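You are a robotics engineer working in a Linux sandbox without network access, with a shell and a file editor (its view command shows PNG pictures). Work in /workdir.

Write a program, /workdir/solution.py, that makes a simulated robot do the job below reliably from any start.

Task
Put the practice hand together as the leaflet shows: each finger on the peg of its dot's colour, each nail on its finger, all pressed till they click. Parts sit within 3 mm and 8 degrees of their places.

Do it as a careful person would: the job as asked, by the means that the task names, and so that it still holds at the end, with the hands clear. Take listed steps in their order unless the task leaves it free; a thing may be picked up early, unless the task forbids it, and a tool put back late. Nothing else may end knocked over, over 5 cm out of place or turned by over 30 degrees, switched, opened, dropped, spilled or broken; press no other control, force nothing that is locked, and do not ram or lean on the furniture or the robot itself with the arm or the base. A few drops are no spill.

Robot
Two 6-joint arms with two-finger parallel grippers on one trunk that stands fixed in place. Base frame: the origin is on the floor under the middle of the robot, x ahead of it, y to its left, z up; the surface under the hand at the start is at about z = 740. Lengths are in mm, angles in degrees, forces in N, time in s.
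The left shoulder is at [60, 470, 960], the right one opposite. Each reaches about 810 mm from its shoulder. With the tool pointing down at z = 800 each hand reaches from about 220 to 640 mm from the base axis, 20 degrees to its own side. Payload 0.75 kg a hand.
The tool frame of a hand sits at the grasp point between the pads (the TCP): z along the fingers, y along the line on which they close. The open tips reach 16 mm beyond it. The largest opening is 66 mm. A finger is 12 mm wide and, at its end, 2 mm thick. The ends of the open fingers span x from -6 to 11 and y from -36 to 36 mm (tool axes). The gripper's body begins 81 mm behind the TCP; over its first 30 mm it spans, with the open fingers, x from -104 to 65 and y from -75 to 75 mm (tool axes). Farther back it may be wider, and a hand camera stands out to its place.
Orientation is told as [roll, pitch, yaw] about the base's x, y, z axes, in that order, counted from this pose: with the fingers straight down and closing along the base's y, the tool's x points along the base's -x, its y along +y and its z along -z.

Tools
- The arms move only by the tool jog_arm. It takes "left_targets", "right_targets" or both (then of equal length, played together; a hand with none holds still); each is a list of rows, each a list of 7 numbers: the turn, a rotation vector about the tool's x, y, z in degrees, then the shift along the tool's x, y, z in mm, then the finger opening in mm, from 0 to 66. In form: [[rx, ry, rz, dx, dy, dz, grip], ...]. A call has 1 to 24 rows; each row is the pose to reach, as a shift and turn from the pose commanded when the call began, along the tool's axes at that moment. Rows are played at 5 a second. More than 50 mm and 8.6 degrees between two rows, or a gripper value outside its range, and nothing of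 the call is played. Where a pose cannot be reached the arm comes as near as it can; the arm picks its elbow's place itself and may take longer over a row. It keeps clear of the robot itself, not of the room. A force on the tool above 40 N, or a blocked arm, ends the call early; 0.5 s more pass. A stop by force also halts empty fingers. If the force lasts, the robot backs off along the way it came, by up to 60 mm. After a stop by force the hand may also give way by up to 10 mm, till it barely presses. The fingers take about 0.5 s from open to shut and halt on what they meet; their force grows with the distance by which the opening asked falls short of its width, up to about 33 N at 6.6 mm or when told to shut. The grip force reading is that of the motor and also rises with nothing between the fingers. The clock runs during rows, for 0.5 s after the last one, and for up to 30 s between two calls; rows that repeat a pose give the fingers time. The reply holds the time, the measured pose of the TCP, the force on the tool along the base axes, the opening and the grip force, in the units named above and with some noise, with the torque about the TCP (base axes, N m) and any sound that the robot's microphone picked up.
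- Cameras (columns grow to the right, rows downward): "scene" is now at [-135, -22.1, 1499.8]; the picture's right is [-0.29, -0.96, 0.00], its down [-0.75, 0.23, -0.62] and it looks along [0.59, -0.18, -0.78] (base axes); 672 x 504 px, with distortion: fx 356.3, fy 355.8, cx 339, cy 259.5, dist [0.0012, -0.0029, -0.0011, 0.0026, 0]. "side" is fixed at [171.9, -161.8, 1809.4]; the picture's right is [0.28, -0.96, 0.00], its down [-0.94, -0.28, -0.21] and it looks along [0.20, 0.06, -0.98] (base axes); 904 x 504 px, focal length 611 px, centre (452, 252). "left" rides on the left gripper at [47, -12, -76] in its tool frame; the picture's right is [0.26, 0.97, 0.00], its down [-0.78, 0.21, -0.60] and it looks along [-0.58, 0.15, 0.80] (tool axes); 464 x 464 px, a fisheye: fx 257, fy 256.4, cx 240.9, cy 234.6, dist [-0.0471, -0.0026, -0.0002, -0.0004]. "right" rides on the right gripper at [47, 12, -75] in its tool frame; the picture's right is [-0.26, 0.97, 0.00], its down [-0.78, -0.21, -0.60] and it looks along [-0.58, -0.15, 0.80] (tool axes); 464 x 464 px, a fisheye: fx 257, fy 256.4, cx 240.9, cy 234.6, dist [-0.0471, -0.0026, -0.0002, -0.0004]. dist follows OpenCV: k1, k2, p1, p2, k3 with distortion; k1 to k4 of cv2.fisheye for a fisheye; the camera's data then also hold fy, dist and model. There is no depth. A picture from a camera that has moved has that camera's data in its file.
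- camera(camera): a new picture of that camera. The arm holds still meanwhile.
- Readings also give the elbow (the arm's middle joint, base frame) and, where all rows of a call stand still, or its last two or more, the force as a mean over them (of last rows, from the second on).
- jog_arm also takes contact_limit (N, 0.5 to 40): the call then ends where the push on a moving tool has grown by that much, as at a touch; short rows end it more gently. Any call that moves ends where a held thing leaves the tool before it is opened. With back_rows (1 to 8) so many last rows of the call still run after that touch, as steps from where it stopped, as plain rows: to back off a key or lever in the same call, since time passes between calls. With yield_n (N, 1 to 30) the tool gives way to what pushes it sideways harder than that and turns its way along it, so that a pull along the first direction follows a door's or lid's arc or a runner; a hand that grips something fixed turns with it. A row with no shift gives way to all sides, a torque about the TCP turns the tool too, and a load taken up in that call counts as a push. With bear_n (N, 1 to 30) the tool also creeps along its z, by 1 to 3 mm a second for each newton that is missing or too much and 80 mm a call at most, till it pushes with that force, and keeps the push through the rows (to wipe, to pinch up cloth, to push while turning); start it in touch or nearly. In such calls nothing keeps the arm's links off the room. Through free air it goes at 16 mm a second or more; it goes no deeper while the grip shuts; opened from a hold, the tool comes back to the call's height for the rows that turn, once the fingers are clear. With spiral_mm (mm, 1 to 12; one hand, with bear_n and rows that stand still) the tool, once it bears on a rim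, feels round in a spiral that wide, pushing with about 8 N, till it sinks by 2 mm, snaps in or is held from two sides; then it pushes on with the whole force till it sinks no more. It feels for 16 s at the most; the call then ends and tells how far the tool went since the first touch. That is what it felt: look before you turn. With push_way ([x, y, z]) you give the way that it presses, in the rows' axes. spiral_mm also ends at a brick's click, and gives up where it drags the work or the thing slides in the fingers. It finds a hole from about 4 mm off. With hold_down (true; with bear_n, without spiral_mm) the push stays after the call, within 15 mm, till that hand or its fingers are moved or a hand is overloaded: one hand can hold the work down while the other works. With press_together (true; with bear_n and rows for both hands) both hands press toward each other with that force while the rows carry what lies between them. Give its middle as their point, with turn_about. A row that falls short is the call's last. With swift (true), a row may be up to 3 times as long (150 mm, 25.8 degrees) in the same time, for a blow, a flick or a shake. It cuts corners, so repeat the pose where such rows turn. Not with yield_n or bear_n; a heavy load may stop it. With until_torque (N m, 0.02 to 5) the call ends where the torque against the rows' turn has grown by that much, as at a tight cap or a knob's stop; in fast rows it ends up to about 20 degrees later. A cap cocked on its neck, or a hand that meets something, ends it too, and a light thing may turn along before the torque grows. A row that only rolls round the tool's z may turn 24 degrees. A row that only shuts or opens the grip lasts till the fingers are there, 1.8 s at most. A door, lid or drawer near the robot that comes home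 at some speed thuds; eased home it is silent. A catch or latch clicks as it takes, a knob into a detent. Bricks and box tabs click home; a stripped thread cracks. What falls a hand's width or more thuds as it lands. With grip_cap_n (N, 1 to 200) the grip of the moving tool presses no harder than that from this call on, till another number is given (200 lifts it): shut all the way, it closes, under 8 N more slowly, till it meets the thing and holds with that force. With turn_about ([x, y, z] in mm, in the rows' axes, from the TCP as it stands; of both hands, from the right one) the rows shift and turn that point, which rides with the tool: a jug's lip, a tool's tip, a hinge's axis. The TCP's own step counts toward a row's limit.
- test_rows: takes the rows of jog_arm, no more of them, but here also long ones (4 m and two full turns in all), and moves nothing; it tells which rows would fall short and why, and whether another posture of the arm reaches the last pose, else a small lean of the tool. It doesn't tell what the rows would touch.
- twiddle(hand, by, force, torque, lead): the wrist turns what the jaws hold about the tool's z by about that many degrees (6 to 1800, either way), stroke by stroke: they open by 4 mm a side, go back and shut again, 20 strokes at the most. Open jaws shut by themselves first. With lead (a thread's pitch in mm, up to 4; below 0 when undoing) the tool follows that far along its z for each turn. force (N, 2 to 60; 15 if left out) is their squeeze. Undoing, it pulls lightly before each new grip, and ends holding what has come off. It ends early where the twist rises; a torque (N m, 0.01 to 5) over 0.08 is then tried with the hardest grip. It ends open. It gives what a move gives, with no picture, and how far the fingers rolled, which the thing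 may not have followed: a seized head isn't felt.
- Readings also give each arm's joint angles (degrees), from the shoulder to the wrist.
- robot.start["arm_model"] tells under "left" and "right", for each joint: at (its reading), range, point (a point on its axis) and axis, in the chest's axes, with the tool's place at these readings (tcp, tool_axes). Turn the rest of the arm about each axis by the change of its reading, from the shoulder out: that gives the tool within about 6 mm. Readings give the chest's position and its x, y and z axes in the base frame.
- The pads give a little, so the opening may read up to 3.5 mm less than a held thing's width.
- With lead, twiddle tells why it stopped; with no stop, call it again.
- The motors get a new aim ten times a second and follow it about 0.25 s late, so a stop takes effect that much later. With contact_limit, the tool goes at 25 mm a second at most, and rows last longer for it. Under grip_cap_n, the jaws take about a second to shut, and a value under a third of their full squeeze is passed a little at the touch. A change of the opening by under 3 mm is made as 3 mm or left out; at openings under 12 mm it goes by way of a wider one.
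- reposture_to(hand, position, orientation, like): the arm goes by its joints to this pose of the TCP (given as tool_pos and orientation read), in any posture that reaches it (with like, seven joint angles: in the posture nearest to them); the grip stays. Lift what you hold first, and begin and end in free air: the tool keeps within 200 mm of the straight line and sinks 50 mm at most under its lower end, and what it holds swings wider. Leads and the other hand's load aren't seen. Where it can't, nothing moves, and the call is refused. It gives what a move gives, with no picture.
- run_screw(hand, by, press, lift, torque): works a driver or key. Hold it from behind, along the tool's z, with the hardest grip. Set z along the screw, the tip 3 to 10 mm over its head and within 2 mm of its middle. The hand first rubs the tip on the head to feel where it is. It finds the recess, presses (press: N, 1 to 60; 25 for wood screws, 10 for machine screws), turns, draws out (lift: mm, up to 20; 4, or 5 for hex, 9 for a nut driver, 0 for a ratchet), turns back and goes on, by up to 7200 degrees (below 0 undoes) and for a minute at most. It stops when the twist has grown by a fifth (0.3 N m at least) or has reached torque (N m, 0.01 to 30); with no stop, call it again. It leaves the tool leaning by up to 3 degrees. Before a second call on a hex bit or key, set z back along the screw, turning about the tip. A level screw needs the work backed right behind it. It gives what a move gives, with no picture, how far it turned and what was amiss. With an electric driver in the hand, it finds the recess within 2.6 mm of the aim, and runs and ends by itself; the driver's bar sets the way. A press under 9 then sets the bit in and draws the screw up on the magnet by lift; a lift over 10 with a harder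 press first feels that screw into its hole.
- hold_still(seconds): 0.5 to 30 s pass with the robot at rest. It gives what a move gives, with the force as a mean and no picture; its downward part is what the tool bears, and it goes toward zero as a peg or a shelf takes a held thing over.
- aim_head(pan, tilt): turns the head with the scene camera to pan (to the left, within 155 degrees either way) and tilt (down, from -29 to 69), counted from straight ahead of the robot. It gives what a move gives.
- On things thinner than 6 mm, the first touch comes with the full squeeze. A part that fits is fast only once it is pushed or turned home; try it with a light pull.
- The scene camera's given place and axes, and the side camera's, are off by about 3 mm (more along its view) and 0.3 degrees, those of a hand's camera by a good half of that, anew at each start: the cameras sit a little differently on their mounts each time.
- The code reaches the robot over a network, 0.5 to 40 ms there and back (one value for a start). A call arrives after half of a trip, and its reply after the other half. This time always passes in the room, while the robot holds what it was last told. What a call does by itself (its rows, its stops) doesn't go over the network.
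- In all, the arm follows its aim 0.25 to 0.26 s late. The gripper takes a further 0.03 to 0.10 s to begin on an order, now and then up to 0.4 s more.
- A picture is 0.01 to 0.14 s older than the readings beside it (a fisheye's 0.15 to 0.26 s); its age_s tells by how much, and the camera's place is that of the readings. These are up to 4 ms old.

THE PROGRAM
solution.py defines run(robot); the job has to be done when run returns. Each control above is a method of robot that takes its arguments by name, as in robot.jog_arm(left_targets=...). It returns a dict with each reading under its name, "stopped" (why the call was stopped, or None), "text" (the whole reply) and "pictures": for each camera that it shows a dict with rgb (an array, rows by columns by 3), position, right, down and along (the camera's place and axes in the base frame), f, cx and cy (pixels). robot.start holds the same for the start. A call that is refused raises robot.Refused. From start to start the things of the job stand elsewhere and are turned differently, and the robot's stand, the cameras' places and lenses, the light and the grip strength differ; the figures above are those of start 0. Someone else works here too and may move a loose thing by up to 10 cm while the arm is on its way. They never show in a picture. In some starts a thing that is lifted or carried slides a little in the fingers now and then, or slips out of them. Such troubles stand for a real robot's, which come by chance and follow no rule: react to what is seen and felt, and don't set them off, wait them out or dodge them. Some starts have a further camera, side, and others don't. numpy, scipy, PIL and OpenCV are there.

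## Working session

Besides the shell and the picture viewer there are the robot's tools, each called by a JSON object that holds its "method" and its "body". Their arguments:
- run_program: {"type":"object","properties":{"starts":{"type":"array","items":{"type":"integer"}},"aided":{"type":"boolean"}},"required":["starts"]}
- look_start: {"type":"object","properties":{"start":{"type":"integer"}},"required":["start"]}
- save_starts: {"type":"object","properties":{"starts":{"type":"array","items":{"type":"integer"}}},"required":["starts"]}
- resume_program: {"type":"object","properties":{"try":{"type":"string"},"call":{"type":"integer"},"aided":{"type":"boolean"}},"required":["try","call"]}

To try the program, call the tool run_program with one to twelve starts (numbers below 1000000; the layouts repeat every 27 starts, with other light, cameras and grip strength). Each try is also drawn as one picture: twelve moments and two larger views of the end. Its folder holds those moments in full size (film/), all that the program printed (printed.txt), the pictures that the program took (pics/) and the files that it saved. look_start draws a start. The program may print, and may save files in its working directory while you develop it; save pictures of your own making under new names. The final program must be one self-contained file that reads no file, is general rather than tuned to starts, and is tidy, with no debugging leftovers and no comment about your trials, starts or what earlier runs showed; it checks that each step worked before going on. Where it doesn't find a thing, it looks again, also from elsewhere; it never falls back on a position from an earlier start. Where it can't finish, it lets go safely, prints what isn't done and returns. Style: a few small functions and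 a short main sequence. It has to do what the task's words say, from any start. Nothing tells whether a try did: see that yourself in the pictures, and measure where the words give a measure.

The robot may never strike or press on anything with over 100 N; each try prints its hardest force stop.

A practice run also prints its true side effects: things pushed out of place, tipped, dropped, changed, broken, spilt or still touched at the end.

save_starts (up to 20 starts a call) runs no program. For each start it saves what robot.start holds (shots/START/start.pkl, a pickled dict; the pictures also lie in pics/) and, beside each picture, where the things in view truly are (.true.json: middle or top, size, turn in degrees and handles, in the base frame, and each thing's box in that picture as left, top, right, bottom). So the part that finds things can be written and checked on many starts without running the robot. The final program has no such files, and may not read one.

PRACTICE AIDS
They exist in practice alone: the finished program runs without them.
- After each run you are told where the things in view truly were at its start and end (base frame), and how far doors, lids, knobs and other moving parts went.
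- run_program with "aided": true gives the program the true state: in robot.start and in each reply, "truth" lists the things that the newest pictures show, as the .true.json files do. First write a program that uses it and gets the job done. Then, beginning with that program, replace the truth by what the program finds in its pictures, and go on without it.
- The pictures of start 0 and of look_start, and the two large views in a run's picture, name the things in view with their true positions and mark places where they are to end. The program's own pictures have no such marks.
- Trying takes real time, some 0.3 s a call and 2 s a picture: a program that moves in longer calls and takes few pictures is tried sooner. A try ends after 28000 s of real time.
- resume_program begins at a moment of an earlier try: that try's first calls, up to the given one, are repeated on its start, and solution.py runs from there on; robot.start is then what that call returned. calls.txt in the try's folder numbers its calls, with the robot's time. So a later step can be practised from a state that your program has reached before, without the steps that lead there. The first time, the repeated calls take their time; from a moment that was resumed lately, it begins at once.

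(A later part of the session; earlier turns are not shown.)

View /workdir/view/a.png

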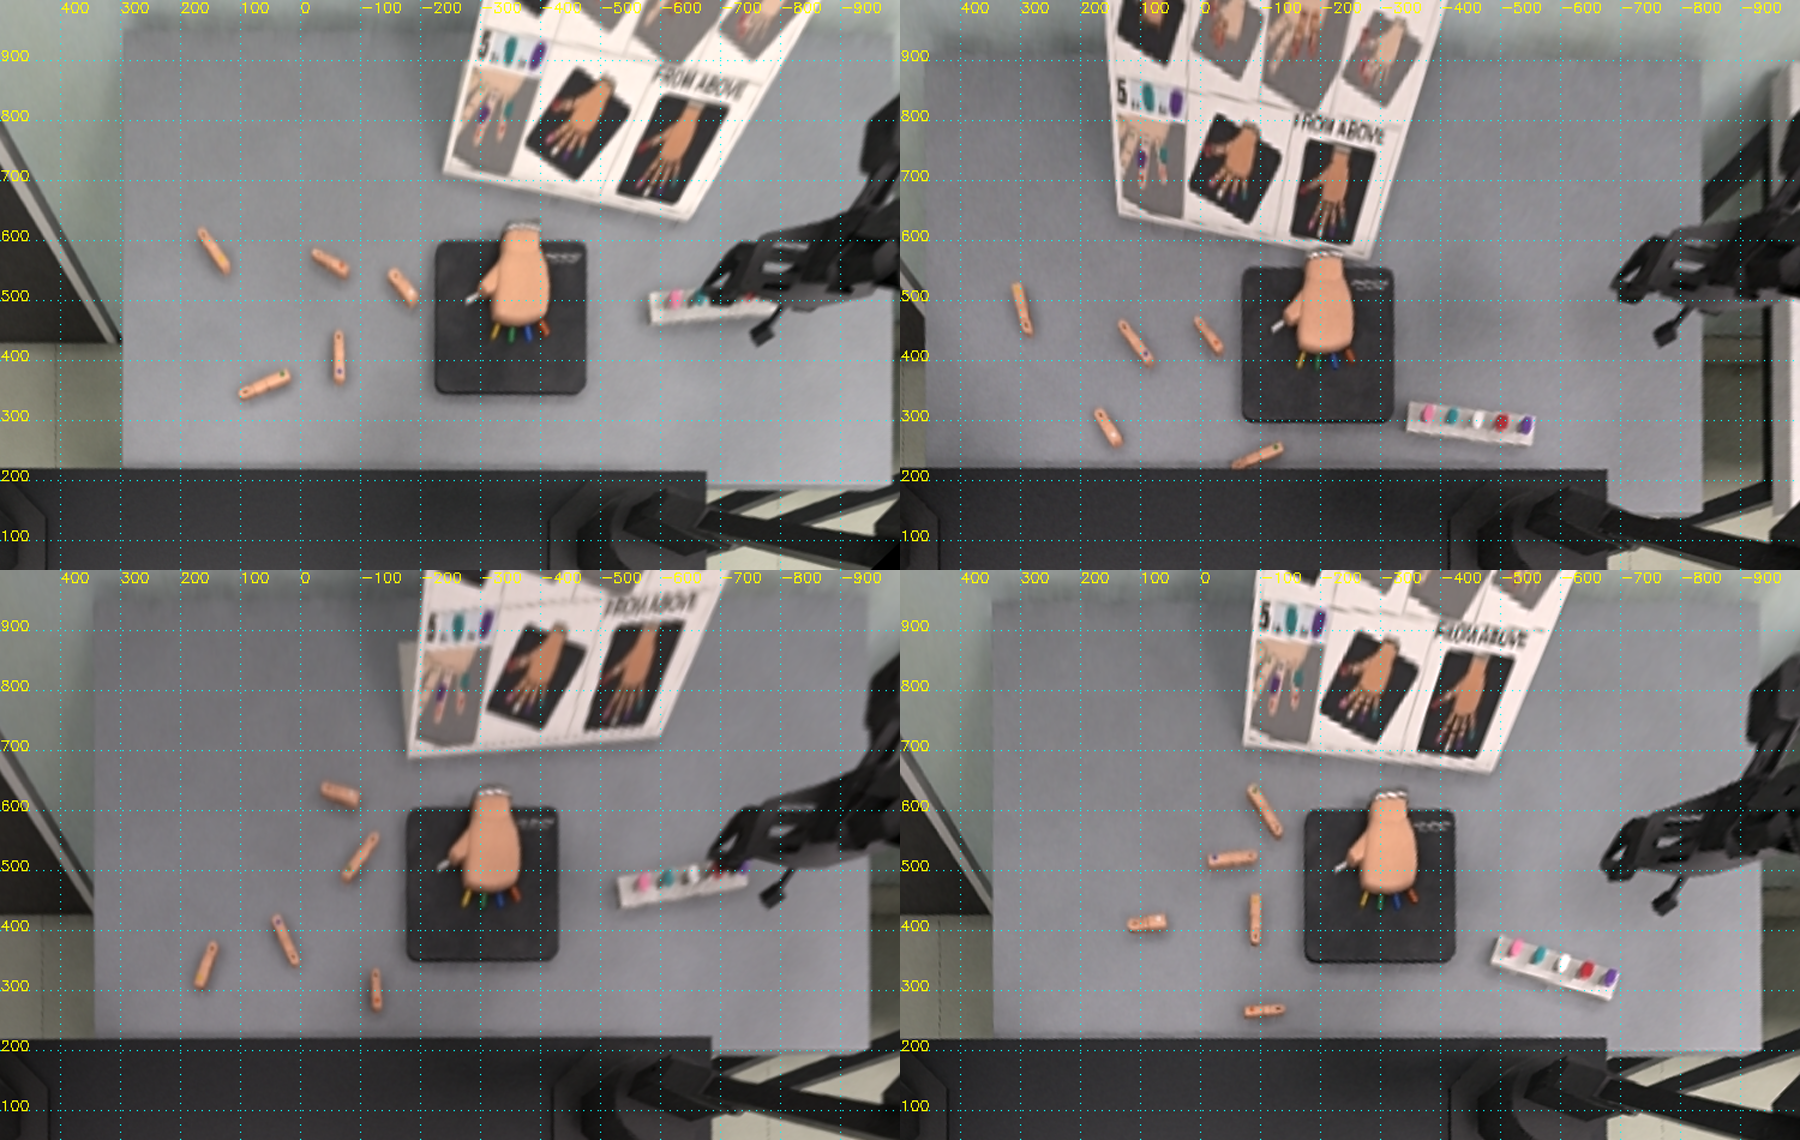

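```bash
cd /workdir; ls; cat a_geo.py; cat b_see.py
```

```text
a_geo.py
b_see.py
ba_base.pkl
ba_base2.pkl
ba_base2_par.pkl
ba_fin.pkl
ba_fin_par.pkl
ba_jaw.pkl
ba_jaw2.pkl
ba_nail.pkl
ba_nail_par.pkl
build.sh
c_arm.py
cam.py
dev.py
fit.py
kin.py
lib0.py
model.py
old
ov.py
pics
runs
sheet.py
shots
solution.py
start0
t1.py
t2.py
t3.py
view
vis.py
x1.py
x2.py
x3.py
x4.py
x5.py
"""Put the practice hand together: five fingers on their pegs, then five nails.

Poses are 4 x 4 matrices, lengths mm, angles degrees. Things are found by
fitting their outlines to the hand cameras' pictures.
"""
import itertools

import cv2
import numpy as np
from numpy.linalg import inv, norm
from scipy.optimize import least_squares
from scipy.spatial.transform import Rotation

TABLE = 740.0
PLATE = 12.0
PAD_X, TIP_Z = 3.3, 16.3
DOWN = np.diag([-1.0, 1.0, -1.0, 1.0])


class Trouble(Exception):
    """A step did not work."""


# ---------------------------------------------------------------- geometry

def twist(x=0, y=0, z=0, rx=0, ry=0, rz=0):
    pose = np.eye(4)
    pose[:3, :3] = cv2.Rodrigues(np.radians([rx, ry, rz]))[0]
    pose[:3, 3] = x, y, z
    return pose


def untwist(pose):
    return np.r_[pose[:3, 3], Rotation.from_matrix(pose[:3, :3]).as_rotvec(degrees=True)]


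def place(pose, points):
    return np.asarray(points, float) @ pose[:3, :3].T + pose[:3, 3]


def frame(axes, origin):
    pose = np.eye(4)
    u, _, v = np.linalg.svd(np.array(axes, float).T)
    pose[:3, :3], pose[:3, 3] = u @ v, origin
    return pose


def unit(v):
    return v / np.maximum(norm(v, axis=-1, keepdims=True), 1e-12)


def heading(pose):
    return np.degrees(np.arctan2(pose[1, 0], pose[0, 0]))


def wrap(angle):
    return (angle + 180) % 360 - 180


# ------------------------------------------------------------------ shapes

GREY, SKIN = np.ones(3) / 3, np.array([1, 0, -1.0])

# length, half widths (root, nail bed, tip), peg on the plate (x, y, turn), peg colour, dot colour
FINGERS = {
    "thumb": (62, (9.99, 9.19, 8.78), (23.85, 68.17, -58), GREY, (-.7, 0, 1)),
    "index": (76, (8.72, 7.92, 7.32), (-30.32, 29.60, -20), (.5, .5, -1), (0, .7, -1)),
    "middle": (88, (8.75, 7.98, 7.40), (-36.04, 2.61, -4), (-.7, 1, -.3), (-1, .6, 0)),
    "ring": (82, (8.64, 7.95, 7.34), (-34.15, -24.92, 12), (-1, 0, 1), (-1, 0, .7)),
    "little": (66, (7.67, 7.02, 6.24), (-24.62, -50.84, 28), (1, -.4, -.6), (.7, -.6, -.6)),
}
# its finger, half width, colour
NAILS = {
    "white": ("middle", 8.04, 2 * GREY),
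    "pink": ("index", 7.99, (1, -1, 0)),
    "red": ("thumb", 9.39, (1, -.7, -.5)),
    "teal": ("little", 6.78, (-1, .5, .5)),
    "purple": ("ring", 7.66, (.2, -1, .7)),
}
ROOT_TO_PEG, TIP_TO_SLOT, BED, PEG_HEIGHT = 13.0, 11.66, 11.33, 7.2


class Piece:
    """A convex body. Its edge is sought where `colour` falls off; it hides pieces of no higher layer."""

    def __init__(self, corners, colour=None, layer=1.0):
        self.corners = np.vstack(corners).astype(float)
        self.colour = None if colour is None else np.array(colour, np.float32)
        self.layer = layer

    def moved(self, pose, lift=0):
        return Piece([place(pose, self.corners)], self.colour, self.layer + lift)


def at_height(outline, z):
    return np.c_[outline, np.full(len(outline), z)]


def across(x, section):
    return np.c_[np.zeros(len(section)) + x, section]


def oblong(a, b, z, radius=0):
    t = np.linspace(0, np.pi / 2, 6 if radius else 1)
    corner = np.c_[a - radius + radius * np.cos(t), b - radius + radius * np.sin(t)]
    return at_height(np.vstack([corner * s for s in itertools.product((1, -1), repeat=2)]), z)


def oval(a, b, power=2):
    t = np.arange(32) * np.pi / 16
    circle = np.c_[np.cos(t), np.sin(t)]
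    return np.sign(circle) * np.abs(circle) ** (2 / power) * (a, b)


def peg_pose(name):
    x, y, turn = FINGERS[name][2]
    return twist(x, y, rz=turn)


def base_shape():
    """Origin: the middle of the plate's top; x towards the wrist."""
    palm = []
    for x, y, z, a, b, skew, bow in [
            (-19.2, -6.5, 7.8, 39.1, 5.1, 1.1, 9.8), (-9.8, -8.7, 8.0, 42.1, 13.5, 2.5, 2.6),
            (-7.8, -8.9, 8.1, 42.4, 17.2, 2.6, 3.6), (16.0, -8.2, 8.9, 44.7, 19.7, -1.0, -2.1),
            (40.4, -8.1, 10.1, 43.8, 21.1, 0.0, -4.9), (67.1, -6.7, 12.0, 39.5, 21.2, -1.5, -2.5),
            (91.1, -4.1, 14.1, 28.1, 20.4, 1.0, -0.3)]:
        u, v = oval(1, b, 3.36).T
        palm.append(np.c_[x - skew * u + bow * u * u, y + a * u, np.maximum(z + v, 0)])
    wrist = oval(29.0, 19.2, 2.62) + (-4.2, 17.5)
    stump = [place(twist(x, y, z, rz=turn), across(0, oval(a, b, 3.53))) for x, y, z, a, b, turn in
             [(32.9, 53.5, 8.8, 10.5, 8.3, -58), (52.7, 19.3, 13.8, 21.9, 11.2, -46.3)]]
    pegs = [Piece([oblong(10.7, 2.64, 0), oblong(10.7, 2.64, PEG_HEIGHT)], FINGERS[n][3]).moved(peg_pose(n))
            for n in FINGERS]
    return [Piece([oblong(125, 125, 0, 17.8), oblong(125, 125, -12, 17.8)], -GREY, 0),
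            Piece(palm, SKIN), Piece(stump, SKIN), Piece([across(75, wrist), across(116, wrist)], SKIN),
            Piece([across(116, wrist * 1.04), across(124, wrist * 1.04)])] + pegs


def finger_shape(name):
    """Origin: under the root; the tip lies towards -x."""
    length, (root, bed, tip), _, _, dot = FINGERS[name]
    t = np.linspace(-np.pi / 2, np.pi / 2, 13)

    def ring(x, a, height, inset=0):
        return across(x, oval(a - inset, height / 2 - inset, 3.36) + (0, height / 2))

    def plan(k, z):
        end = np.c_[-length + tip * (.954 - (k - .046) * np.cos(t)), tip * k * np.sin(t)]
        return at_height(np.vstack([end, [(22 - length, bed * k), (22 - length, -bed * k)]]), z)

    return [Piece([ring(0, root, 16.73, 1.53), ring(-1.5, root, 16.73), ring(20 - length, bed, 15.21)], SKIN),
            Piece([plan(.6, 0), plan(.9, 1.5), plan(1, 5), plan(1, BED - 1.44), plan(.915, BED)], SKIN),
            Piece([at_height(oval(4, 4) - (11.53, 0), 16.94)], dot, 1.5),
            Piece([oblong(3.49, 1.63, BED) + (TIP_TO_SLOT - length, 0, 0)], -GREY, 1.5)]


def nail_shape(name):
    """Origin: on the underside at the tab; x towards the finger's root."""
    _, half, colour = NAILS[name]
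    shell = []
    for x, w, h in [(-19.3, .145, 2.19), (-18.5, .352, 3.35), (-16.2, .627, 4.19), (-11.7, .889, 4.17),
                    (-5.7, .997, 4.07), (.35, 1, 3.95), (5.35, .888, 3.48), (7.35, .676, 3.23), (8.15, .455, 1.96)]:
        shell += [across(x, oval(w * half, h - 1.54, 1.86)[:17] + (0, 1.54)), [(x, w * half, 0), (x, -w * half, 0)]]
    return [Piece(shell, colour)]


def jaw_shape(width, colour=None):
    """Both jaws, in the tool frame."""
    jaw = np.array([(-1.8, 0, 16.3), (8.4, .1, 16.3), (0, 2, 16.3), (8, 2.6, 16.3), (16.7, 10.3, -19),
                    (17.8, 23.8, -32.8), (-26.9, 7.1, -52.6), (1.4, 50.6, -60.7), (29.2, 23.1, -48.9),
                    (16.3, 44.6, -49.3), (-12.4, 8.4, -76.9), (1.6, 30.7, -77.1), (16.1, 38.4, -64.5),
                    (15.9, 10.4, -33.1)]) + (0, width / 2, 0)
    return [Piece([part * (1, side, 1)], colour, 9) for side in (1, -1) for part in (jaw[:8], jaw[6:])]


def moved(shape, pose, lift=0):
    return [piece.moved(pose, lift) for piece in shape]


# ------------------------------------------------------------------ seeing

def rim(points):
    """The points of a convex body that make up its outline, in order."""
    rays = unit(points)
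    axis = unit(rays.mean(0))
    for _ in range(20):
        widest = rays[(rays @ axis).argmin()]
        if widest @ axis > .1:
            break
        axis = unit(axis + .2 * widest)
    side = unit(np.cross(axis, (.3, .5, .1)))
    flat = points @ np.array([side, np.cross(axis, side)]).T / np.maximum(points @ axis, 1e-3)[:, None]
    return points[cv2.convexHull(flat.astype(np.float32), returnPoints=False)[:, 0]]


def cone(outline):
    """Inward normals of the planes through the camera and an outline's sides."""
    normals = unit(np.cross(outline, np.roll(outline, -1, 0)))
    return normals * np.sign((normals @ outline.mean(0)).sum())


class View:
    """A picture, the pose of its camera, and what is known to stand in its way."""

    def __init__(self, picture):
        self.pose = frame([picture[k] for k in ("right", "down", "along")], picture["position"])
        self.focal = np.array([picture["f"], picture.get("fy", picture["f"])])
        self.centre = np.array([picture["cx"], picture["cy"]])
        self.dist = np.array(picture.get("dist", np.zeros(5)), float)
        self.fisheye = picture.get("model") == "fisheye"
        self.hiding = []
        image = picture["rgb"].astype(np.float32)
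        some = image[::4, ::4].reshape(-1, 3)
        light = some.mean(1)
        grey = some[(light > 45) & (light < 220) & (np.ptp(some, axis=1) < .25 * light)]
        self.image = image / np.median(grey / grey.mean(1, keepdims=True), 0) if len(grey) > 50 else image

    def project(self, points):
        """Pixels of points given in the camera's frame."""
        k = self.dist
        if self.fisheye:
            r = norm(points[..., :2], axis=-1, keepdims=True) + 1e-12
            t = np.arctan2(r, points[..., 2:])
            flat = points[..., :2] / r * t * np.polyval([*k[3::-1], 1], t * t)
        else:
            flat = points[..., :2] / points[..., 2:]
            r = (flat * flat).sum(-1, keepdims=True)
            flat = flat * (np.polyval([k[4], k[1], k[0], 1], r) + 2 * flat @ k[[3, 2], None]) + r * k[[3, 2]]
        return flat * self.focal + self.centre

    def pixels(self, points):
        return self.project(place(inv(self.pose), points))

    def look_up(self, pixels, image=None):
        image = self.image if image is None else image
        return cv2.remap(image, pixels.astype(np.float32), None, cv2.INTER_LINEAR)

    def in_sight(self, points, pixels):
        size = self.image.shape[1::-1]
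        ahead = unit(points)[..., 2] > (.5 if self.fisheye else .1)
        return ahead & (pixels > 4).all(-1) & (pixels < np.subtract(size, 5)).all(-1)

    def outline(self, shape, pose, gap=3.0):
        """Unhidden points on a shape's outline: own coordinates, pixels, outward normals, colours."""
        camera = inv(self.pose)
        pieces = moved(shape, camera @ pose) + moved(self.hiding, camera)
        rims = [rim(piece.corners) for piece in pieces]
        cones = [cone(corners) for corners in rims]
        found = [(np.zeros((0, 3)), np.zeros((0, 2)), np.zeros((0, 2)), np.zeros((0, 3)))]
        for k, piece in enumerate(shape):
            if piece.colour is None:
                continue
            a, b = rims[k], np.roll(rims[k], -1, 0)
            arcs = np.arccos(np.clip((unit(a) * unit(b)).sum(1), -1, 1))
            ends = np.cumsum(arcs)
            count = max(8, int(ends[-1] * self.focal[0] / gap))
            along = (np.arange(count) + .5) * ends[-1] / count
            side = np.searchsorted(ends, along)
            left = ends[side] - along
            near_a = np.sin(left) / norm(a[side], axis=1)
            near_b = np.sin(arcs[side] - left) / norm(b[side], axis=1)
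            points = a[side] + (near_b / (near_a + near_b))[:, None] * (b - a)[side]
            rays, inward = unit(points), cones[k][side]
            pixels = self.project(points)
            normals = unit(self.project(rays + 1e-3 * np.cross(inward, rays)) - pixels)[:, ::-1] * (1, -1)
            normals *= np.sign(((self.project(rays - 1e-3 * inward) - pixels) * normals).sum(1))[:, None]
            seen = self.in_sight(points, pixels)
            for m, other in enumerate(pieces):
                if m != k and other.layer >= piece.layer:
                    seen &= (rays @ cones[m].T).min(1) < -(4 if other.layer > 8 else 2) / self.focal[0]
            found.append((place(inv(camera @ pose), points[seen]), pixels[seen], normals[seen],
                          np.tile(piece.colour, (seen.sum(), 1))))
        return [np.vstack(column) for column in zip(*found)]

    def edges(self, pixels, normals, colours, reach):
        """How far out along each normal the nearest clear edge lies, and whether there is one."""
        steps = np.arange(-reach - 1, reach + 1.01, .5)
        line = pixels[:, None] + steps[:, None] * normals[:, None]
        sideways = normals[:, None, ::-1] * (-1, 1)
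        value = (sum(self.look_up(line + k * sideways) for k in (-1, 0, 1)) * colours[:, None]).sum(2) / 3
        fall, steps = (value[:, :-4] + value[:, 1:-3] - value[:, 3:-1] - value[:, 4:]) / 3, steps[2:-2]
        rows = np.arange(len(fall))
        best = np.clip((fall * np.exp(-.5 * (steps / reach) ** 2)).argmax(1), 1, len(steps) - 2)
        for _ in range(2):
            best = np.clip(best + fall[rows[:, None], best[:, None] + (-1, 0, 1)].argmax(1) - 1, 1, len(steps) - 2)
        before, peak, after = (fall[rows, best + k] for k in (-1, 0, 1))
        finer = np.clip(.5 * (before - after) / np.minimum(before - 2 * peak + after, -1e-6), -1, 1)
        return steps[best] + .5 * finer, (peak >= np.maximum(before, after)) & (peak > 5)

    def fit(self, shape, guess, doubt, reaches=(6, 4, 3, 2, 2)):
        """The pose that lays a shape's outline on the picture, and the share of the outline that agrees."""
        pose, camera, firmness = guess, inv(self.pose), np.diag(1 / np.square(doubt))
        nudges = [twist(*row) for row in np.eye(6) * .01]
        for reach in reaches:
            points, pixels, normals, colours = self.outline(shape, pose)
            if len(points) < 12:
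                return guess, 0.0
            offsets, clear = self.edges(pixels, normals, colours, reach)

            def misses(trial):
                return (((self.project(place(camera @ trial, points)) - pixels) * normals).sum(1) - offsets)[clear]

            for round_ in range(4):
                miss = misses(pose)
                slope = np.array([misses(pose @ nudge) - miss for nudge in nudges]) / .01
                weighted = slope / (1 + (miss / max(.4, reach / (3 + 2 * round_))) ** 2)
                pull = weighted @ miss + firmness @ untwist(inv(guess) @ pose)
                pose = pose @ twist(*-np.linalg.solve(weighted @ slope.T + firmness, pull))
        return pose, (np.abs(misses(pose)) < 1).sum() / len(points)

    def search(self, shape, guess, span, turns=(0,), step=1.5):
        """The best of a grid of level poses round a guess."""
        grid = np.arange(-span, span + .1, step)
        shifts = at_height(np.array(list(itertools.product(grid, grid))), 0)
        soft = cv2.GaussianBlur(self.image, (0, 0), 1.5)
        middle = np.vstack([piece.corners for piece in shape]).mean(0)
        best = (-np.inf, guess)
        for turn in turns:
            pose = guess @ twist(*middle, rz=turn) @ twist(*-middle)
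            points, _, normals, colours = self.outline(shape, pose, 7)
            if len(points):
                pixels = self.pixels(place(pose, points + shifts[:, None]))
                fall = self.look_up(pixels - 2.5 * normals, soft) - self.look_up(pixels + 2.5 * normals, soft)
                score = np.clip((fall * colours).sum(2), -10, 25).sum(1) / (len(points) + 10)
                if score.max() > best[0]:
                    best = score.max(), pose @ twist(*shifts[score.argmax()])
        return best[1]
```

```bash
cd /workdir; cat c_arm.py; cat dev.py; cat build.sh; cat x1.py; cat x2.py; cat x4.py; cat x5.py; cat t3.py
```

```text
# ------------------------------------------------------------------ moving

class Arm:
    """One arm: its kinematics, the errors of its joint readings and the slack of its joints."""

    JOINTS = [0, 1, 3, 4, 5, 6]
    STIFFNESS = np.array([260, 260, 315, 85, 85, 85]) * 1000 * np.radians(1) ** 2

    def __init__(self, robot, name):
        self.robot, self.name = robot, name
        start, model = robot.start, robot.start["arm_model"][name]
        chest = frame(start["chest axes"], start["chest position"])
        self.zero = np.array(model["at"])[self.JOINTS]
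        self.limits = np.array(model["range"])[self.JOINTS].T
        self.points = place(chest, model["point"])[self.JOINTS]
        self.axes = unit(np.array(model["axis"])[self.JOINTS] @ chest[:3, :3].T)
        self.home = chest @ frame(model["tool_axes"], model["tcp"])
        self.shoulder = self.points[1]
        self.read(start)
        self.aim, self.grip = self.q, 66.0
        self.mount = inv(self.forward(self.q)) @ View(start["pictures"][name]).pose
        self.offset, self.lead = np.zeros(6), np.array([0, -.5, 0, 0, 0, 0])
        self.slack = np.array([.1, .85, .25, .2, .1, .1])
        self.load = None

    def forward(self, q, slopes=False):
        pose, points, axes = np.eye(4), [], []
        for point, axis, angle in zip(self.points, self.axes, q - self.zero):
            points.append(place(pose, point))
            axes.append(pose[:3, :3] @ axis)
            turn = twist(*point, *axis * angle)
            turn[:3, 3] = place(turn, -point)
            pose = pose @ turn
        pose = pose @ self.home
        if slopes:
            return pose, np.c_[np.radians(np.cross(axes, pose[:3, 3] - points)), axes].T
        return pose

    def solve(self, goal, q=None):
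        """Joint angles for a pose; without a first guess, those of the elbow-up posture."""
        if q is None:
            wrist = place(goal, (0, 0, -200)) - self.shoulder
            bearing = np.degrees(np.arctan2(wrist[1], wrist[0])) * self.axes[0, 2]
            q = np.array([bearing, 20, 80, 0, 80, wrap(bearing - heading(goal @ DOWN) * self.axes[0, 2])])
        scale = np.array([1, 1, 1, 3.5, 3.5, 3.5])
        for _ in range(40):
            pose, slope = self.forward(q, True)
            error = np.r_[goal[:3, 3] - pose[:3, 3], untwist(goal @ inv(pose))[3:]] * scale
            if norm(error) < 1e-3:
                break
            slope = slope * scale[:, None]
            step = np.linalg.solve(slope.T @ slope + 1e-3 * np.eye(6), slope.T @ error)
            q = q + step * min(1, 20 / np.abs(step).max())
        return q

    def read(self, reply):
        self.reply = reply
        pose = twist(*reply[self.name + "_tool_pos"])
        pose[:3, :3] = Rotation.from_euler("xyz", reply[self.name + "_orientation"], degrees=True).as_matrix()
        self.q = self.solve(pose @ DOWN, np.array(reply[self.name + "_joint angles"])[self.JOINTS])
        self.width = reply[self.name + "_gripper_width"]
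        self.force = np.array(reply[self.name + "_force"])

    @property
    def pose(self):
        return self.forward(self.q + self.offset)

    def play(self, aims, rest=1, **options):
        """Send the motors through these joint angles, the tool going straight from one to the next."""
        path, last = [], self.aim
        for aim in aims:
            a, b = self.forward(last)[:3, 3], self.forward(aim)[:3, 3]
            turn = np.abs(aim - last)[[0, 3, 5]].sum() + abs((aim - last)[[1, 2, 4]].sum())
            count = int(max(norm(b - a) / 40, turn / 8)) + 1
            for share in np.arange(1, count + 1) / count:
                path.append(self.forward(last + (aim - last) * share))
                path[-1][:3, 3] = a + (b - a) * share
            last = aim
        path += path[-1:] * rest
        origin = self.forward(self.aim)
        for first in range(0, len(path), 24):
            rows = [[*np.roll(untwist(inv(origin) @ pose), 3).tolist(), float(self.grip)]
                    for pose in path[first:first + 24]]
            self.read(self.robot.jog_arm(**{self.name + "_targets": rows}, **options))
            if self.reply["stopped"]:
                self.aim = self.q
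                return False
            origin = path[first:first + 24][-1]
        self.aim = last
        return True

    def joints_for(self, goal):
        near = norm(untwist(inv(self.pose) @ goal)) < 25
        q = self.solve(goal, self.q + self.offset if near else None)
        if norm(untwist(inv(goal) @ self.forward(q))) > .1 or q[2] < 10:
            raise Trouble("a pose is out of reach")
        return q - self.offset

    def move(self, goal, pace=99.0, last=1.0):
        """Go straight to a pose, taking up the joints' slack first; pace and last step in degrees a row."""
        start, q = self.q, self.joints_for(goal)
        way = np.clip((q - start) / .1, -1, 1)
        lead = self.lead + way * self.slack
        aims = list(np.linspace(self.aim, start + lead, 4 if pace < 2 else 2)[1:])
        total = left = np.abs(q - start).max() + 1e-6
        while left > 0:
            left = max(0, left - min(pace, max(last, .45 * left)))
            aims.append(q + lead - (q - start) * left / total)
        if not self.play(aims):
            raise Trouble("the %s arm met something" % self.name)
        short = np.clip(q - self.q, -.6, .6) * (np.abs(q - start) > .1)
        self.lead = np.clip(self.lead + .35 * short, -2, 2)
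        self.slack = np.clip(self.slack + .2 * way * short, .05, (.4, 1.5, .7, .4, .4, .4))

    def creep(self, goal, within=.5, point=(0, 0, TIP_Z)):
        """Move slowly, again and again, till a point of the tool is where it should be."""
        for _ in range(5):
            miss = place(self.pose, point) - place(goal, point)
            if norm(miss * (1, 1, .6)) < within and norm(untwist(inv(goal) @ self.pose)[3:]) < 1:
                break
            self.move(goal, .6, .12)

    def bearing(self, force):
        """The turn of each motor's aim that adds a force along the base axes."""
        return self.forward(self.q, True)[1][:3].T @ force / self.STIFFNESS

    def open(self, width, **options):
        self.grip = width
        self.play([self.aim], 3, **options)

    def look(self):
        view = View(self.robot.camera(camera=self.name)["pictures"][self.name])
        view.pose = self.pose @ self.mount
        view.hiding = moved(jaw_shape(self.width), self.pose)
        return view


import pickle, time
np.set_printoptions(precision=2, suppress=True, linewidth=200)
LOG = []
def overlay(view, items, s=2):
    im = cv2.resize(np.clip(view.image, 0, 255).astype(np.uint8)[..., ::-1], None, fx=s, fy=s, interpolation=cv2.INTER_CUBIC)
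    for shape, pose in items:
        for u in view.outline(shape, pose)[1]:
            cv2.circle(im, tuple(int(v) for v in ((u + .5) * s - .5) * 16), 12, (0, 255, 255), -1, cv2.LINE_AA, 4)
    return np.ascontiguousarray(im[::-1, ::-1]) if view.fisheye else im
def snap(tag, view, items=()):
    cv2.imwrite(f'ov_{len(LOG):03d}_{tag}.jpg', overlay(view, items))
    LOG.append(dict(tag=tag, view={**view.__dict__, 'image': view.image.astype(np.float16), 'hiding': [p.__dict__ for p in view.hiding]}, poses=[p for _, p in items]))
def dump():
    pickle.dump(LOG, open('log.pkl', 'wb'))
def truth(robot, name):
    return [t for t in robot.start['truth'] if name in t['name']][0]
def true_finger(robot, n):
    t = truth(robot, n)
    return twist(*t['centre'][:2], TABLE, rz=t['yaw'] + 90 + FINGERS[n][2][2]) @ twist(FINGERS[n][0] / 2)
def say(tag, arm):
    r = arm.reply
    print(tag, 't', r['clock'], 'pose', untwist(arm.pose @ DOWN), 'F', arm.force, 'w', arm.width, 'stop', r['stopped'])
def revive(robot, path):
    S = pickle.load(open(path, 'rb'))
    A = Arm.__new__(Arm); A.__dict__.update(S['A']); A.robot = robot
    A.play([A.aim], 1)
    return A, S
def brief(arm):
    t = arm.reply['text'].split('\n')
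    print('   ', [l for l in t if not l.startswith(('left_', 'right_', 'chest', 'head', 'clock', 'right joints', 'left joints', 'stops so'))], [l for l in t if l.startswith(arm.name + '_mean')])
#!/bin/bash
# usage: build.sh files...  (core parts first)
cat a_geo.py b_see.py c_arm.py "$@" > solution.py
python3 -c "import ast;ast.parse(open('solution.py').read())"
BASE = base_shape()
def calibrate(arm, shape, pose, spots):
    seen = []
    for spot in spots:
        arm.move(pose @ spot @ DOWN)
        view = arm.look()
        guess = view.search(shape, pose, 12, (-8, -4, 0, 4, 8), 2)
        found, share = view.fit(shape, guess, (10, 10, 10, 4, 4, 6), (10, 8, 5, 3, 2, 2))
        if share > .4:
            seen.append((arm.q, inv(view.pose) @ found))
    def misfit(x):
        thing = twist(x[6], x[7], pose[2, 3], rz=x[8])
        return np.concatenate([x[:6] / 4] + [untwist(inv(thing) @ arm.forward(q + x[:6]) @ arm.mount @ m) / (.5, .5, .5, .15, .15, .15) for q, m in seen])
    best = least_squares(misfit, np.r_[arm.offset, pose[:2, 3], heading(pose)], loss='soft_l1')
    print(len(seen), best.x, (best.fun[6:].reshape(-1, 6) * (.5, .5, .5, .15, .15, .15)).std(0))
    arm.offset = best.x[:6]
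    return twist(*best.x[6:8], pose[2, 3], rz=best.x[8])

def heard(A): return [l for l in A.reply['text'].split('\n') if 'heard' in l or 'stopped' in l]
def tr(robot, n): return [(t['name'], t['centre'], t['yaw'], t['tilt']) for t in robot.camera(camera='right')['truth'] if n in t['name']]
def save(A, **kw): pickle.dump(dict(A={k: v for k, v in A.__dict__.items() if k not in ('robot', 'reply')}, **kw), open('state.pkl', 'wb'))

def run(robot):
  try:
    A = Arm(robot, 'right'); Lf = Arm(robot, 'left')
    Lf.move(twist(250, 450, 950) @ DOWN)
    base = twist(*truth(robot, 'base')['centre'][:2], TABLE + PLATE)
    A.move(twist(300, -100, 900) @ DOWN)
    view = A.look(); view.hiding = []
    tool, share = view.fit(jaw_shape(A.width, -GREY), A.pose, (2, 2, 2, .1, .1, .1), (14, 10, 6, 3, 2))
    A.mount = inv(tool) @ view.pose
    base = calibrate(A, BASE, base, [twist(-50, 0, 110), twist(-50, -40, 70, rz=35), twist(-20, 60, 70, rz=-55), twist(-70, 10, 70, ry=-12)])
    n = 'index'; shape = finger_shape(n); F = true_finger(robot, n)
    GR = twist(-15 + PAD_X, 0, 3 + TIP_Z) @ DOWN
    A.move(twist(z=70) @ F @ GR)
    A.grip = 30
    for h in (35, 20):
        A.move(twist(z=h) @ F @ GR, last=.3); print('miss', untwist(inv(twist(z=h) @ F @ GR) @ A.pose))
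        view = A.look()
        F, share = view.fit(shape, view.search(shape, F, 6, (-4, 0, 4)), (5, 5, 4, 1, 1, 5))
        print('finger', share, untwist(F))
    A.creep(F @ GR, 1); print('down', untwist(inv(F @ GR) @ A.pose))
    A.open(0); print('shut', untwist(inv(F @ GR) @ A.pose))
    hold = inv(A.pose) @ F
    G = twist(z=15) @ A.pose; A.move(G, .6, .3); print('up', untwist(inv(G) @ A.pose))
    A.move(twist(z=60) @ A.pose)
    seat = peg_pose(n) @ twist(ROOT_TO_PEG + .3, .3, 3.3)
    A.move(twist(z=60) @ base @ seat @ inv(hold))
    A.move(twist(z=14) @ base @ seat @ inv(hold))
    for k in range(3):
        view = A.look(); F, share = view.fit(shape, A.pose @ hold, (3, .7, 1.5, 1.5, 3, 1)); hold = inv(A.pose) @ F
        view.hiding += moved(shape, F, 2)
        base, sh2 = view.fit(BASE, base, (2, 2, 1, .2, .2, .4)); snap('hover', view, [(BASE, base)])
        print('hover', share, sh2, 'rel', untwist(inv(base @ seat) @ F), 'hold', untwist(hold @ DOWN), A.reply['clock'], A.lead, A.slack)
        if k < 2: A.creep(twist(z=8 - 2 * k) @ base @ seat @ inv(hold))
    rel = lambda: untwist(inv(base @ seat) @ A.pose @ hold)
    A.move(twist(z=1) @ base @ seat @ inv(hold), .3, .15); print('in', rel(), A.force)
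    a0 = A.aim
    for f in (6, 12, 18, 24, 30):
        A.play([a0 + A.bearing((0, 0, 3 - f)), a0 + A.bearing((0, 0, -f))], 2); print(f, rel(), A.force, heard(A))
        if heard(A): break
    A.play([A.q + A.lead], 2); print('relaxed', rel(), A.force)
    A.open(23); print('open', rel(), A.force)
    G = twist(z=22) @ A.pose; A.move(G, .6, .3); print('up', untwist(inv(G) @ A.pose))
    A.grip = 66
    for spot in [twist(-30, 0, 40), twist(-10, 0, 50), twist(-40, 0, 45, rz=40), twist(-40, 20, 55, rz=-50), twist(-30, -25, 40, rz=80)]:
        A.move(base @ seat @ spot @ DOWN); view = A.look(); h0 = list(view.hiding)
        F, share = view.fit(shape, base @ seat, (3, 3, 3, 1, 1, 3))
        view.hiding = h0 + moved(shape, F, 2)
        b, sh2 = view.fit(BASE, base, (3, 3, 3, 1, 1, 1)); view.hiding = h0
        F, share = view.fit(shape, b @ seat, (3, 3, 3, .3, .3, 3))
        snap('seated', view, [(BASE, b), (shape, F)])
        print('seated', share, sh2, untwist(inv(b @ seat) @ F))
    print(tr(robot, 'index'))
    t = truth(robot, 'pink'); N = twist(*t['centre'][:2], 769.5, rz=t['yaw'] + 70) @ twist(6)
    A.move(twist(z=60) @ A.pose); A.move(N @ twist(0, 0, 70) @ DOWN)
    save(A, base=base, N=N, seat=seat)
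  finally:
    dump()
def scaled(shape, k): return [Piece([p.corners * k], p.colour, p.layer) for p in shape]
def scale(M, k):
    M = M.copy(); M[:3, 3] *= k; return M
BASE = scaled(base_shape(), .991)
ORDER = ['pink', 'teal', 'white', 'red', 'purple']
def holder_shape():
    out = [Piece([oblong(23.7, 104.8, -19)], GREY, 0)]
    for k, n in enumerate(ORDER):
        out += moved(nail_shape(n) + [Piece([oblong(6, 4, -19), oblong(6, 4, 0)], None, .5)], twist(y=80 - 40 * k))
    return out
def heard(A): return [l for l in A.reply['text'].split('\n') if 'heard' in l or 'stopped' in l]
def tr(robot, n): return [(t['name'], t['centre'], t['yaw'], t['tilt']) for t in robot.camera(camera='right')['truth'] if any(k in t['name'] for k in n.split())]
def save(A, **kw): pickle.dump(dict(A={k: v for k, v in A.__dict__.items() if k not in ('robot', 'reply')}, **kw), open('state.pkl', 'wb'))
def run(robot):
  try:
    A, S = revive(robot, '/workdir/runs/018_start0/state.pkl'); base, N = S['base'], S['N']
    H = N @ twist(y=-80); HS = holder_shape(); shape = nail_shape('pink'); A.grip = 30
    GR = twist(-1 + PAD_X, 0, -1.5 + TIP_Z) @ DOWN
    for k, h in enumerate((35, 18, 9)):
        A.move(twist(z=h) @ N @ GR, last=.3)
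        view = A.look()
        if k == 0: H = view.search(HS, H, 10, (-4, 0, 4))
        H, share = view.fit(HS, H, (5, 5, 5, 1, 1, 3)); N, s2 = view.fit(shape, H @ twist(y=80), (1, 1, .3, .3, .3, 2)); snap('holder', view, [(HS, H)])
        print('holder', share, untwist(H), s2, untwist(inv(H) @ N))
    A.creep(N @ GR, .6); print('down', untwist(inv(N @ GR) @ A.pose))
    A.open(0); print('shut', untwist(inv(N @ GR) @ A.pose), A.width)
    hold = inv(A.pose) @ N
    p0 = A.pose
    for z in (4, 8, 14):
        G = twist(z=z) @ p0; A.move(G, .3, .15); print('up', untwist(inv(G) @ A.pose))
    A.move(twist(z=50) @ A.pose); print(tr(robot, 'holder nail'))
    fs = scaled(finger_shape('index'), 1.015); seatF = scale(peg_pose('index'), .991) @ twist(13.5, .3, 1.5)
    slot = twist((TIP_TO_SLOT - 76) * 1.015, 0, BED * 1.015)
    A.move(twist(z=70) @ base @ seatF @ slot @ inv(hold))
    A.move(twist(z=25) @ base @ seatF @ slot @ inv(hold))
    F = base @ seatF
    for k in range(3):
        view = A.look(); Nn, share = view.fit(shape, A.pose @ hold, (2, .7, 1, 1.5, 3, 1)); print('inhand', share, untwist(inv(A.pose @ hold) @ Nn)); hold = inv(A.pose) @ Nn
        view.hiding += moved(shape, Nn, 2); h0 = list(view.hiding); view.hiding += moved(fs, base @ seatF, 2)
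        base, sh2 = view.fit(BASE, base, (2, 2, 2, .2, .2, .4)); view.hiding = h0
        F, sh3 = view.fit(fs, base @ seatF, (1, 1, .3, .1, .1, .5)); view.hiding = h0[:4]; snap('hover', view, [(BASE, base), (fs, F), (shape, Nn)])
        print('hover', share, sh2, sh3, 'F', untwist(inv(base @ seatF) @ F), 'rel', untwist(inv(F @ slot) @ Nn), 'hold', untwist(hold @ DOWN))
        if k == 0: seatF = inv(base) @ F
        if k < 2: A.creep(twist(z=12 - 3 * k) @ base @ seatF @ slot @ inv(hold), .4)
    seat = seatF @ slot
    save(A, base=base, seat=seat, hold=hold, seatF=seatF)
    rel = lambda: untwist(inv(base @ seat) @ A.pose @ hold)
    for z in (7, 5, 3, 1):
        A.move(twist(z=z) @ base @ seat @ inv(hold), .3, .15); print('in', z, rel(), A.force, heard(A))
    a0 = A.aim
    for f in (4, 8, 12, 18, 24, 30):
        A.play([a0 + A.bearing((0, 0, 2 - f)), a0 + A.bearing((0, 0, -f))], 2); print(f, rel(), A.force, heard(A))
        if heard(A): break
    view = A.look(); snap('pressed', view, [(shape, A.pose @ hold)]); print(tr(robot, 'index pink'))
  finally:
    dump()
def scaled(shape, k): return [Piece([p.corners * k], p.colour, p.layer) for p in shape]
def scale(M, k):
    M = M.copy(); M[:3, 3] *= k; return M
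BASE = scaled(base_shape(), .991)
ORDER = ['pink', 'teal', 'white', 'red', 'purple']
def holder_shape():
    out = [Piece([oblong(23.7, 104.8, -19)], GREY, 0)]
    for k, n in enumerate(ORDER):
        out += moved(nail_shape(n) + [Piece([oblong(6, 4, -19), oblong(6, 4, 0)], None, .5)], twist(y=80 - 40 * k))
    return out
def heard(A): return [l for l in A.reply['text'].split('\n') if 'heard' in l or 'stopped' in l]
def tr(robot, n): return [(t['name'], t['centre'], t['yaw'], t['tilt']) for t in robot.camera(camera='right')['truth'] if any(k in t['name'] for k in n.split())]
def save(A, **kw): pickle.dump(dict(A={k: v for k, v in A.__dict__.items() if k not in ('robot', 'reply')}, **kw), open('state.pkl', 'wb'))
def run(robot):
  try:
    A, S = revive(robot, '/workdir/runs/019_start0/state.pkl') if 0 else (None, pickle.load(open('/workdir/runs/019_start0/state.pkl', 'rb')))
    A = Arm.__new__(Arm); A.__dict__.update(S['A']); A.robot = robot
    base, seat, hold, seatF = S['base'], S['seat'], S['hold'], S['seatF']
    shape = nail_shape('pink'); fs = scaled(finger_shape('index'), 1.015)
    rel = lambda: untwist(inv(base @ seat) @ A.pose @ hold)
    for z in (5, 3, 1):
        A.move(twist(z=z) @ base @ seat @ inv(hold), .3, .15); print('in', z, rel(), A.force, heard(A))
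    A.open(21); print(rel(), heard(A))
    A.move(twist(z=12) @ A.pose, .5, .3)
    def see():
        view = A.look(); h0 = list(view.hiding); view.hiding += moved(shape, base @ seat, 2)
        F, s1 = view.fit(fs, base @ seatF, (2, 2, 2, .1, .1, .5)); view.hiding = h0
        N, s2 = view.fit(shape, F @ inv(seatF) @ seat, (2, 2, 1, 2, 2, 3)); snap('see', view, [(shape, N)]); print('see', s1, s2, untwist(inv(F @ inv(seatF) @ seat) @ N), tr(robot, 'pink index'))
    see()
    A.open(0)
    P = base @ seat @ twist(PAD_X - 1, 0, 4 + TIP_Z) @ DOWN
    A.creep(twist(z=2) @ P, .8); A.move(P, .3, .15)
    a0 = A.aim
    for f in (4, 8, 12, 16, 20, 24, 30):
        A.play([a0 + A.bearing((0, 0, 2 - f)), a0 + A.bearing((0, 0, -f))], 2); print(f, untwist(inv(P) @ A.pose), A.force, heard(A))
        if heard(A): break
    A.move(twist(z=12) @ A.pose, .5, .3); A.open(21); see()
  finally:
    dump()
def run(robot):
    arms = [Arm(robot, n) for n in ('right', 'left')]; out = {}
    for A in arms:
        A.move(twist(340, A.shoulder[1] * 1.15, 960, ry=-35) @ DOWN)
    robot.aim_head(pan=-15, tilt=52)
    r = robot.camera(camera='scene'); out['scene'] = r['pictures']['scene']; out['truth'] = {t['name']: t for t in r['truth'] + robot.start['truth']}
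    for A in arms:
        r = robot.camera(camera=A.name); out[A.name] = r['pictures'][A.name]; out[A.name + '_pose'] = A.pose; out['truth'].update({t['name']: t for t in r['truth']})
    pickle.dump(out, open('log.pkl', 'wb'))
from solution import *
import pickle,glob,sys
from sheet import sheet
ims=[]
xs=np.arange(1000,50,-2.);ys=np.arange(500,-1000,-2.)
for d in sorted(glob.glob('runs/021_*'))[:4]:
    o=pickle.load(open(d+'/log.pkl','rb'));v=View(o['scene'])
    X=np.stack([*np.meshgrid(xs,ys,indexing='ij'),np.full((len(xs),len(ys)),745.)],-1)
    im=np.clip(v.look_up(v.pixels(X))*1.3,0,255).astype(np.uint8)[...,::-1].copy()
    for x in range(100,1000,100): im[(1000-x)//2,::6]=(255,255,0);cv2.putText(im,str(x),(0,(1000-x)//2),0,.4,(0,255,255))
    for y in range(-900,500,100): im[::6,(500-y)//2]=(255,255,0);cv2.putText(im,str(y),((500-y)//2,10),0,.4,(0,255,255))
    print(o['truth'].get('practice hand leaflet'))
    ims.append(im)
sheet(ims,'view/a.png',2,1.2)
```

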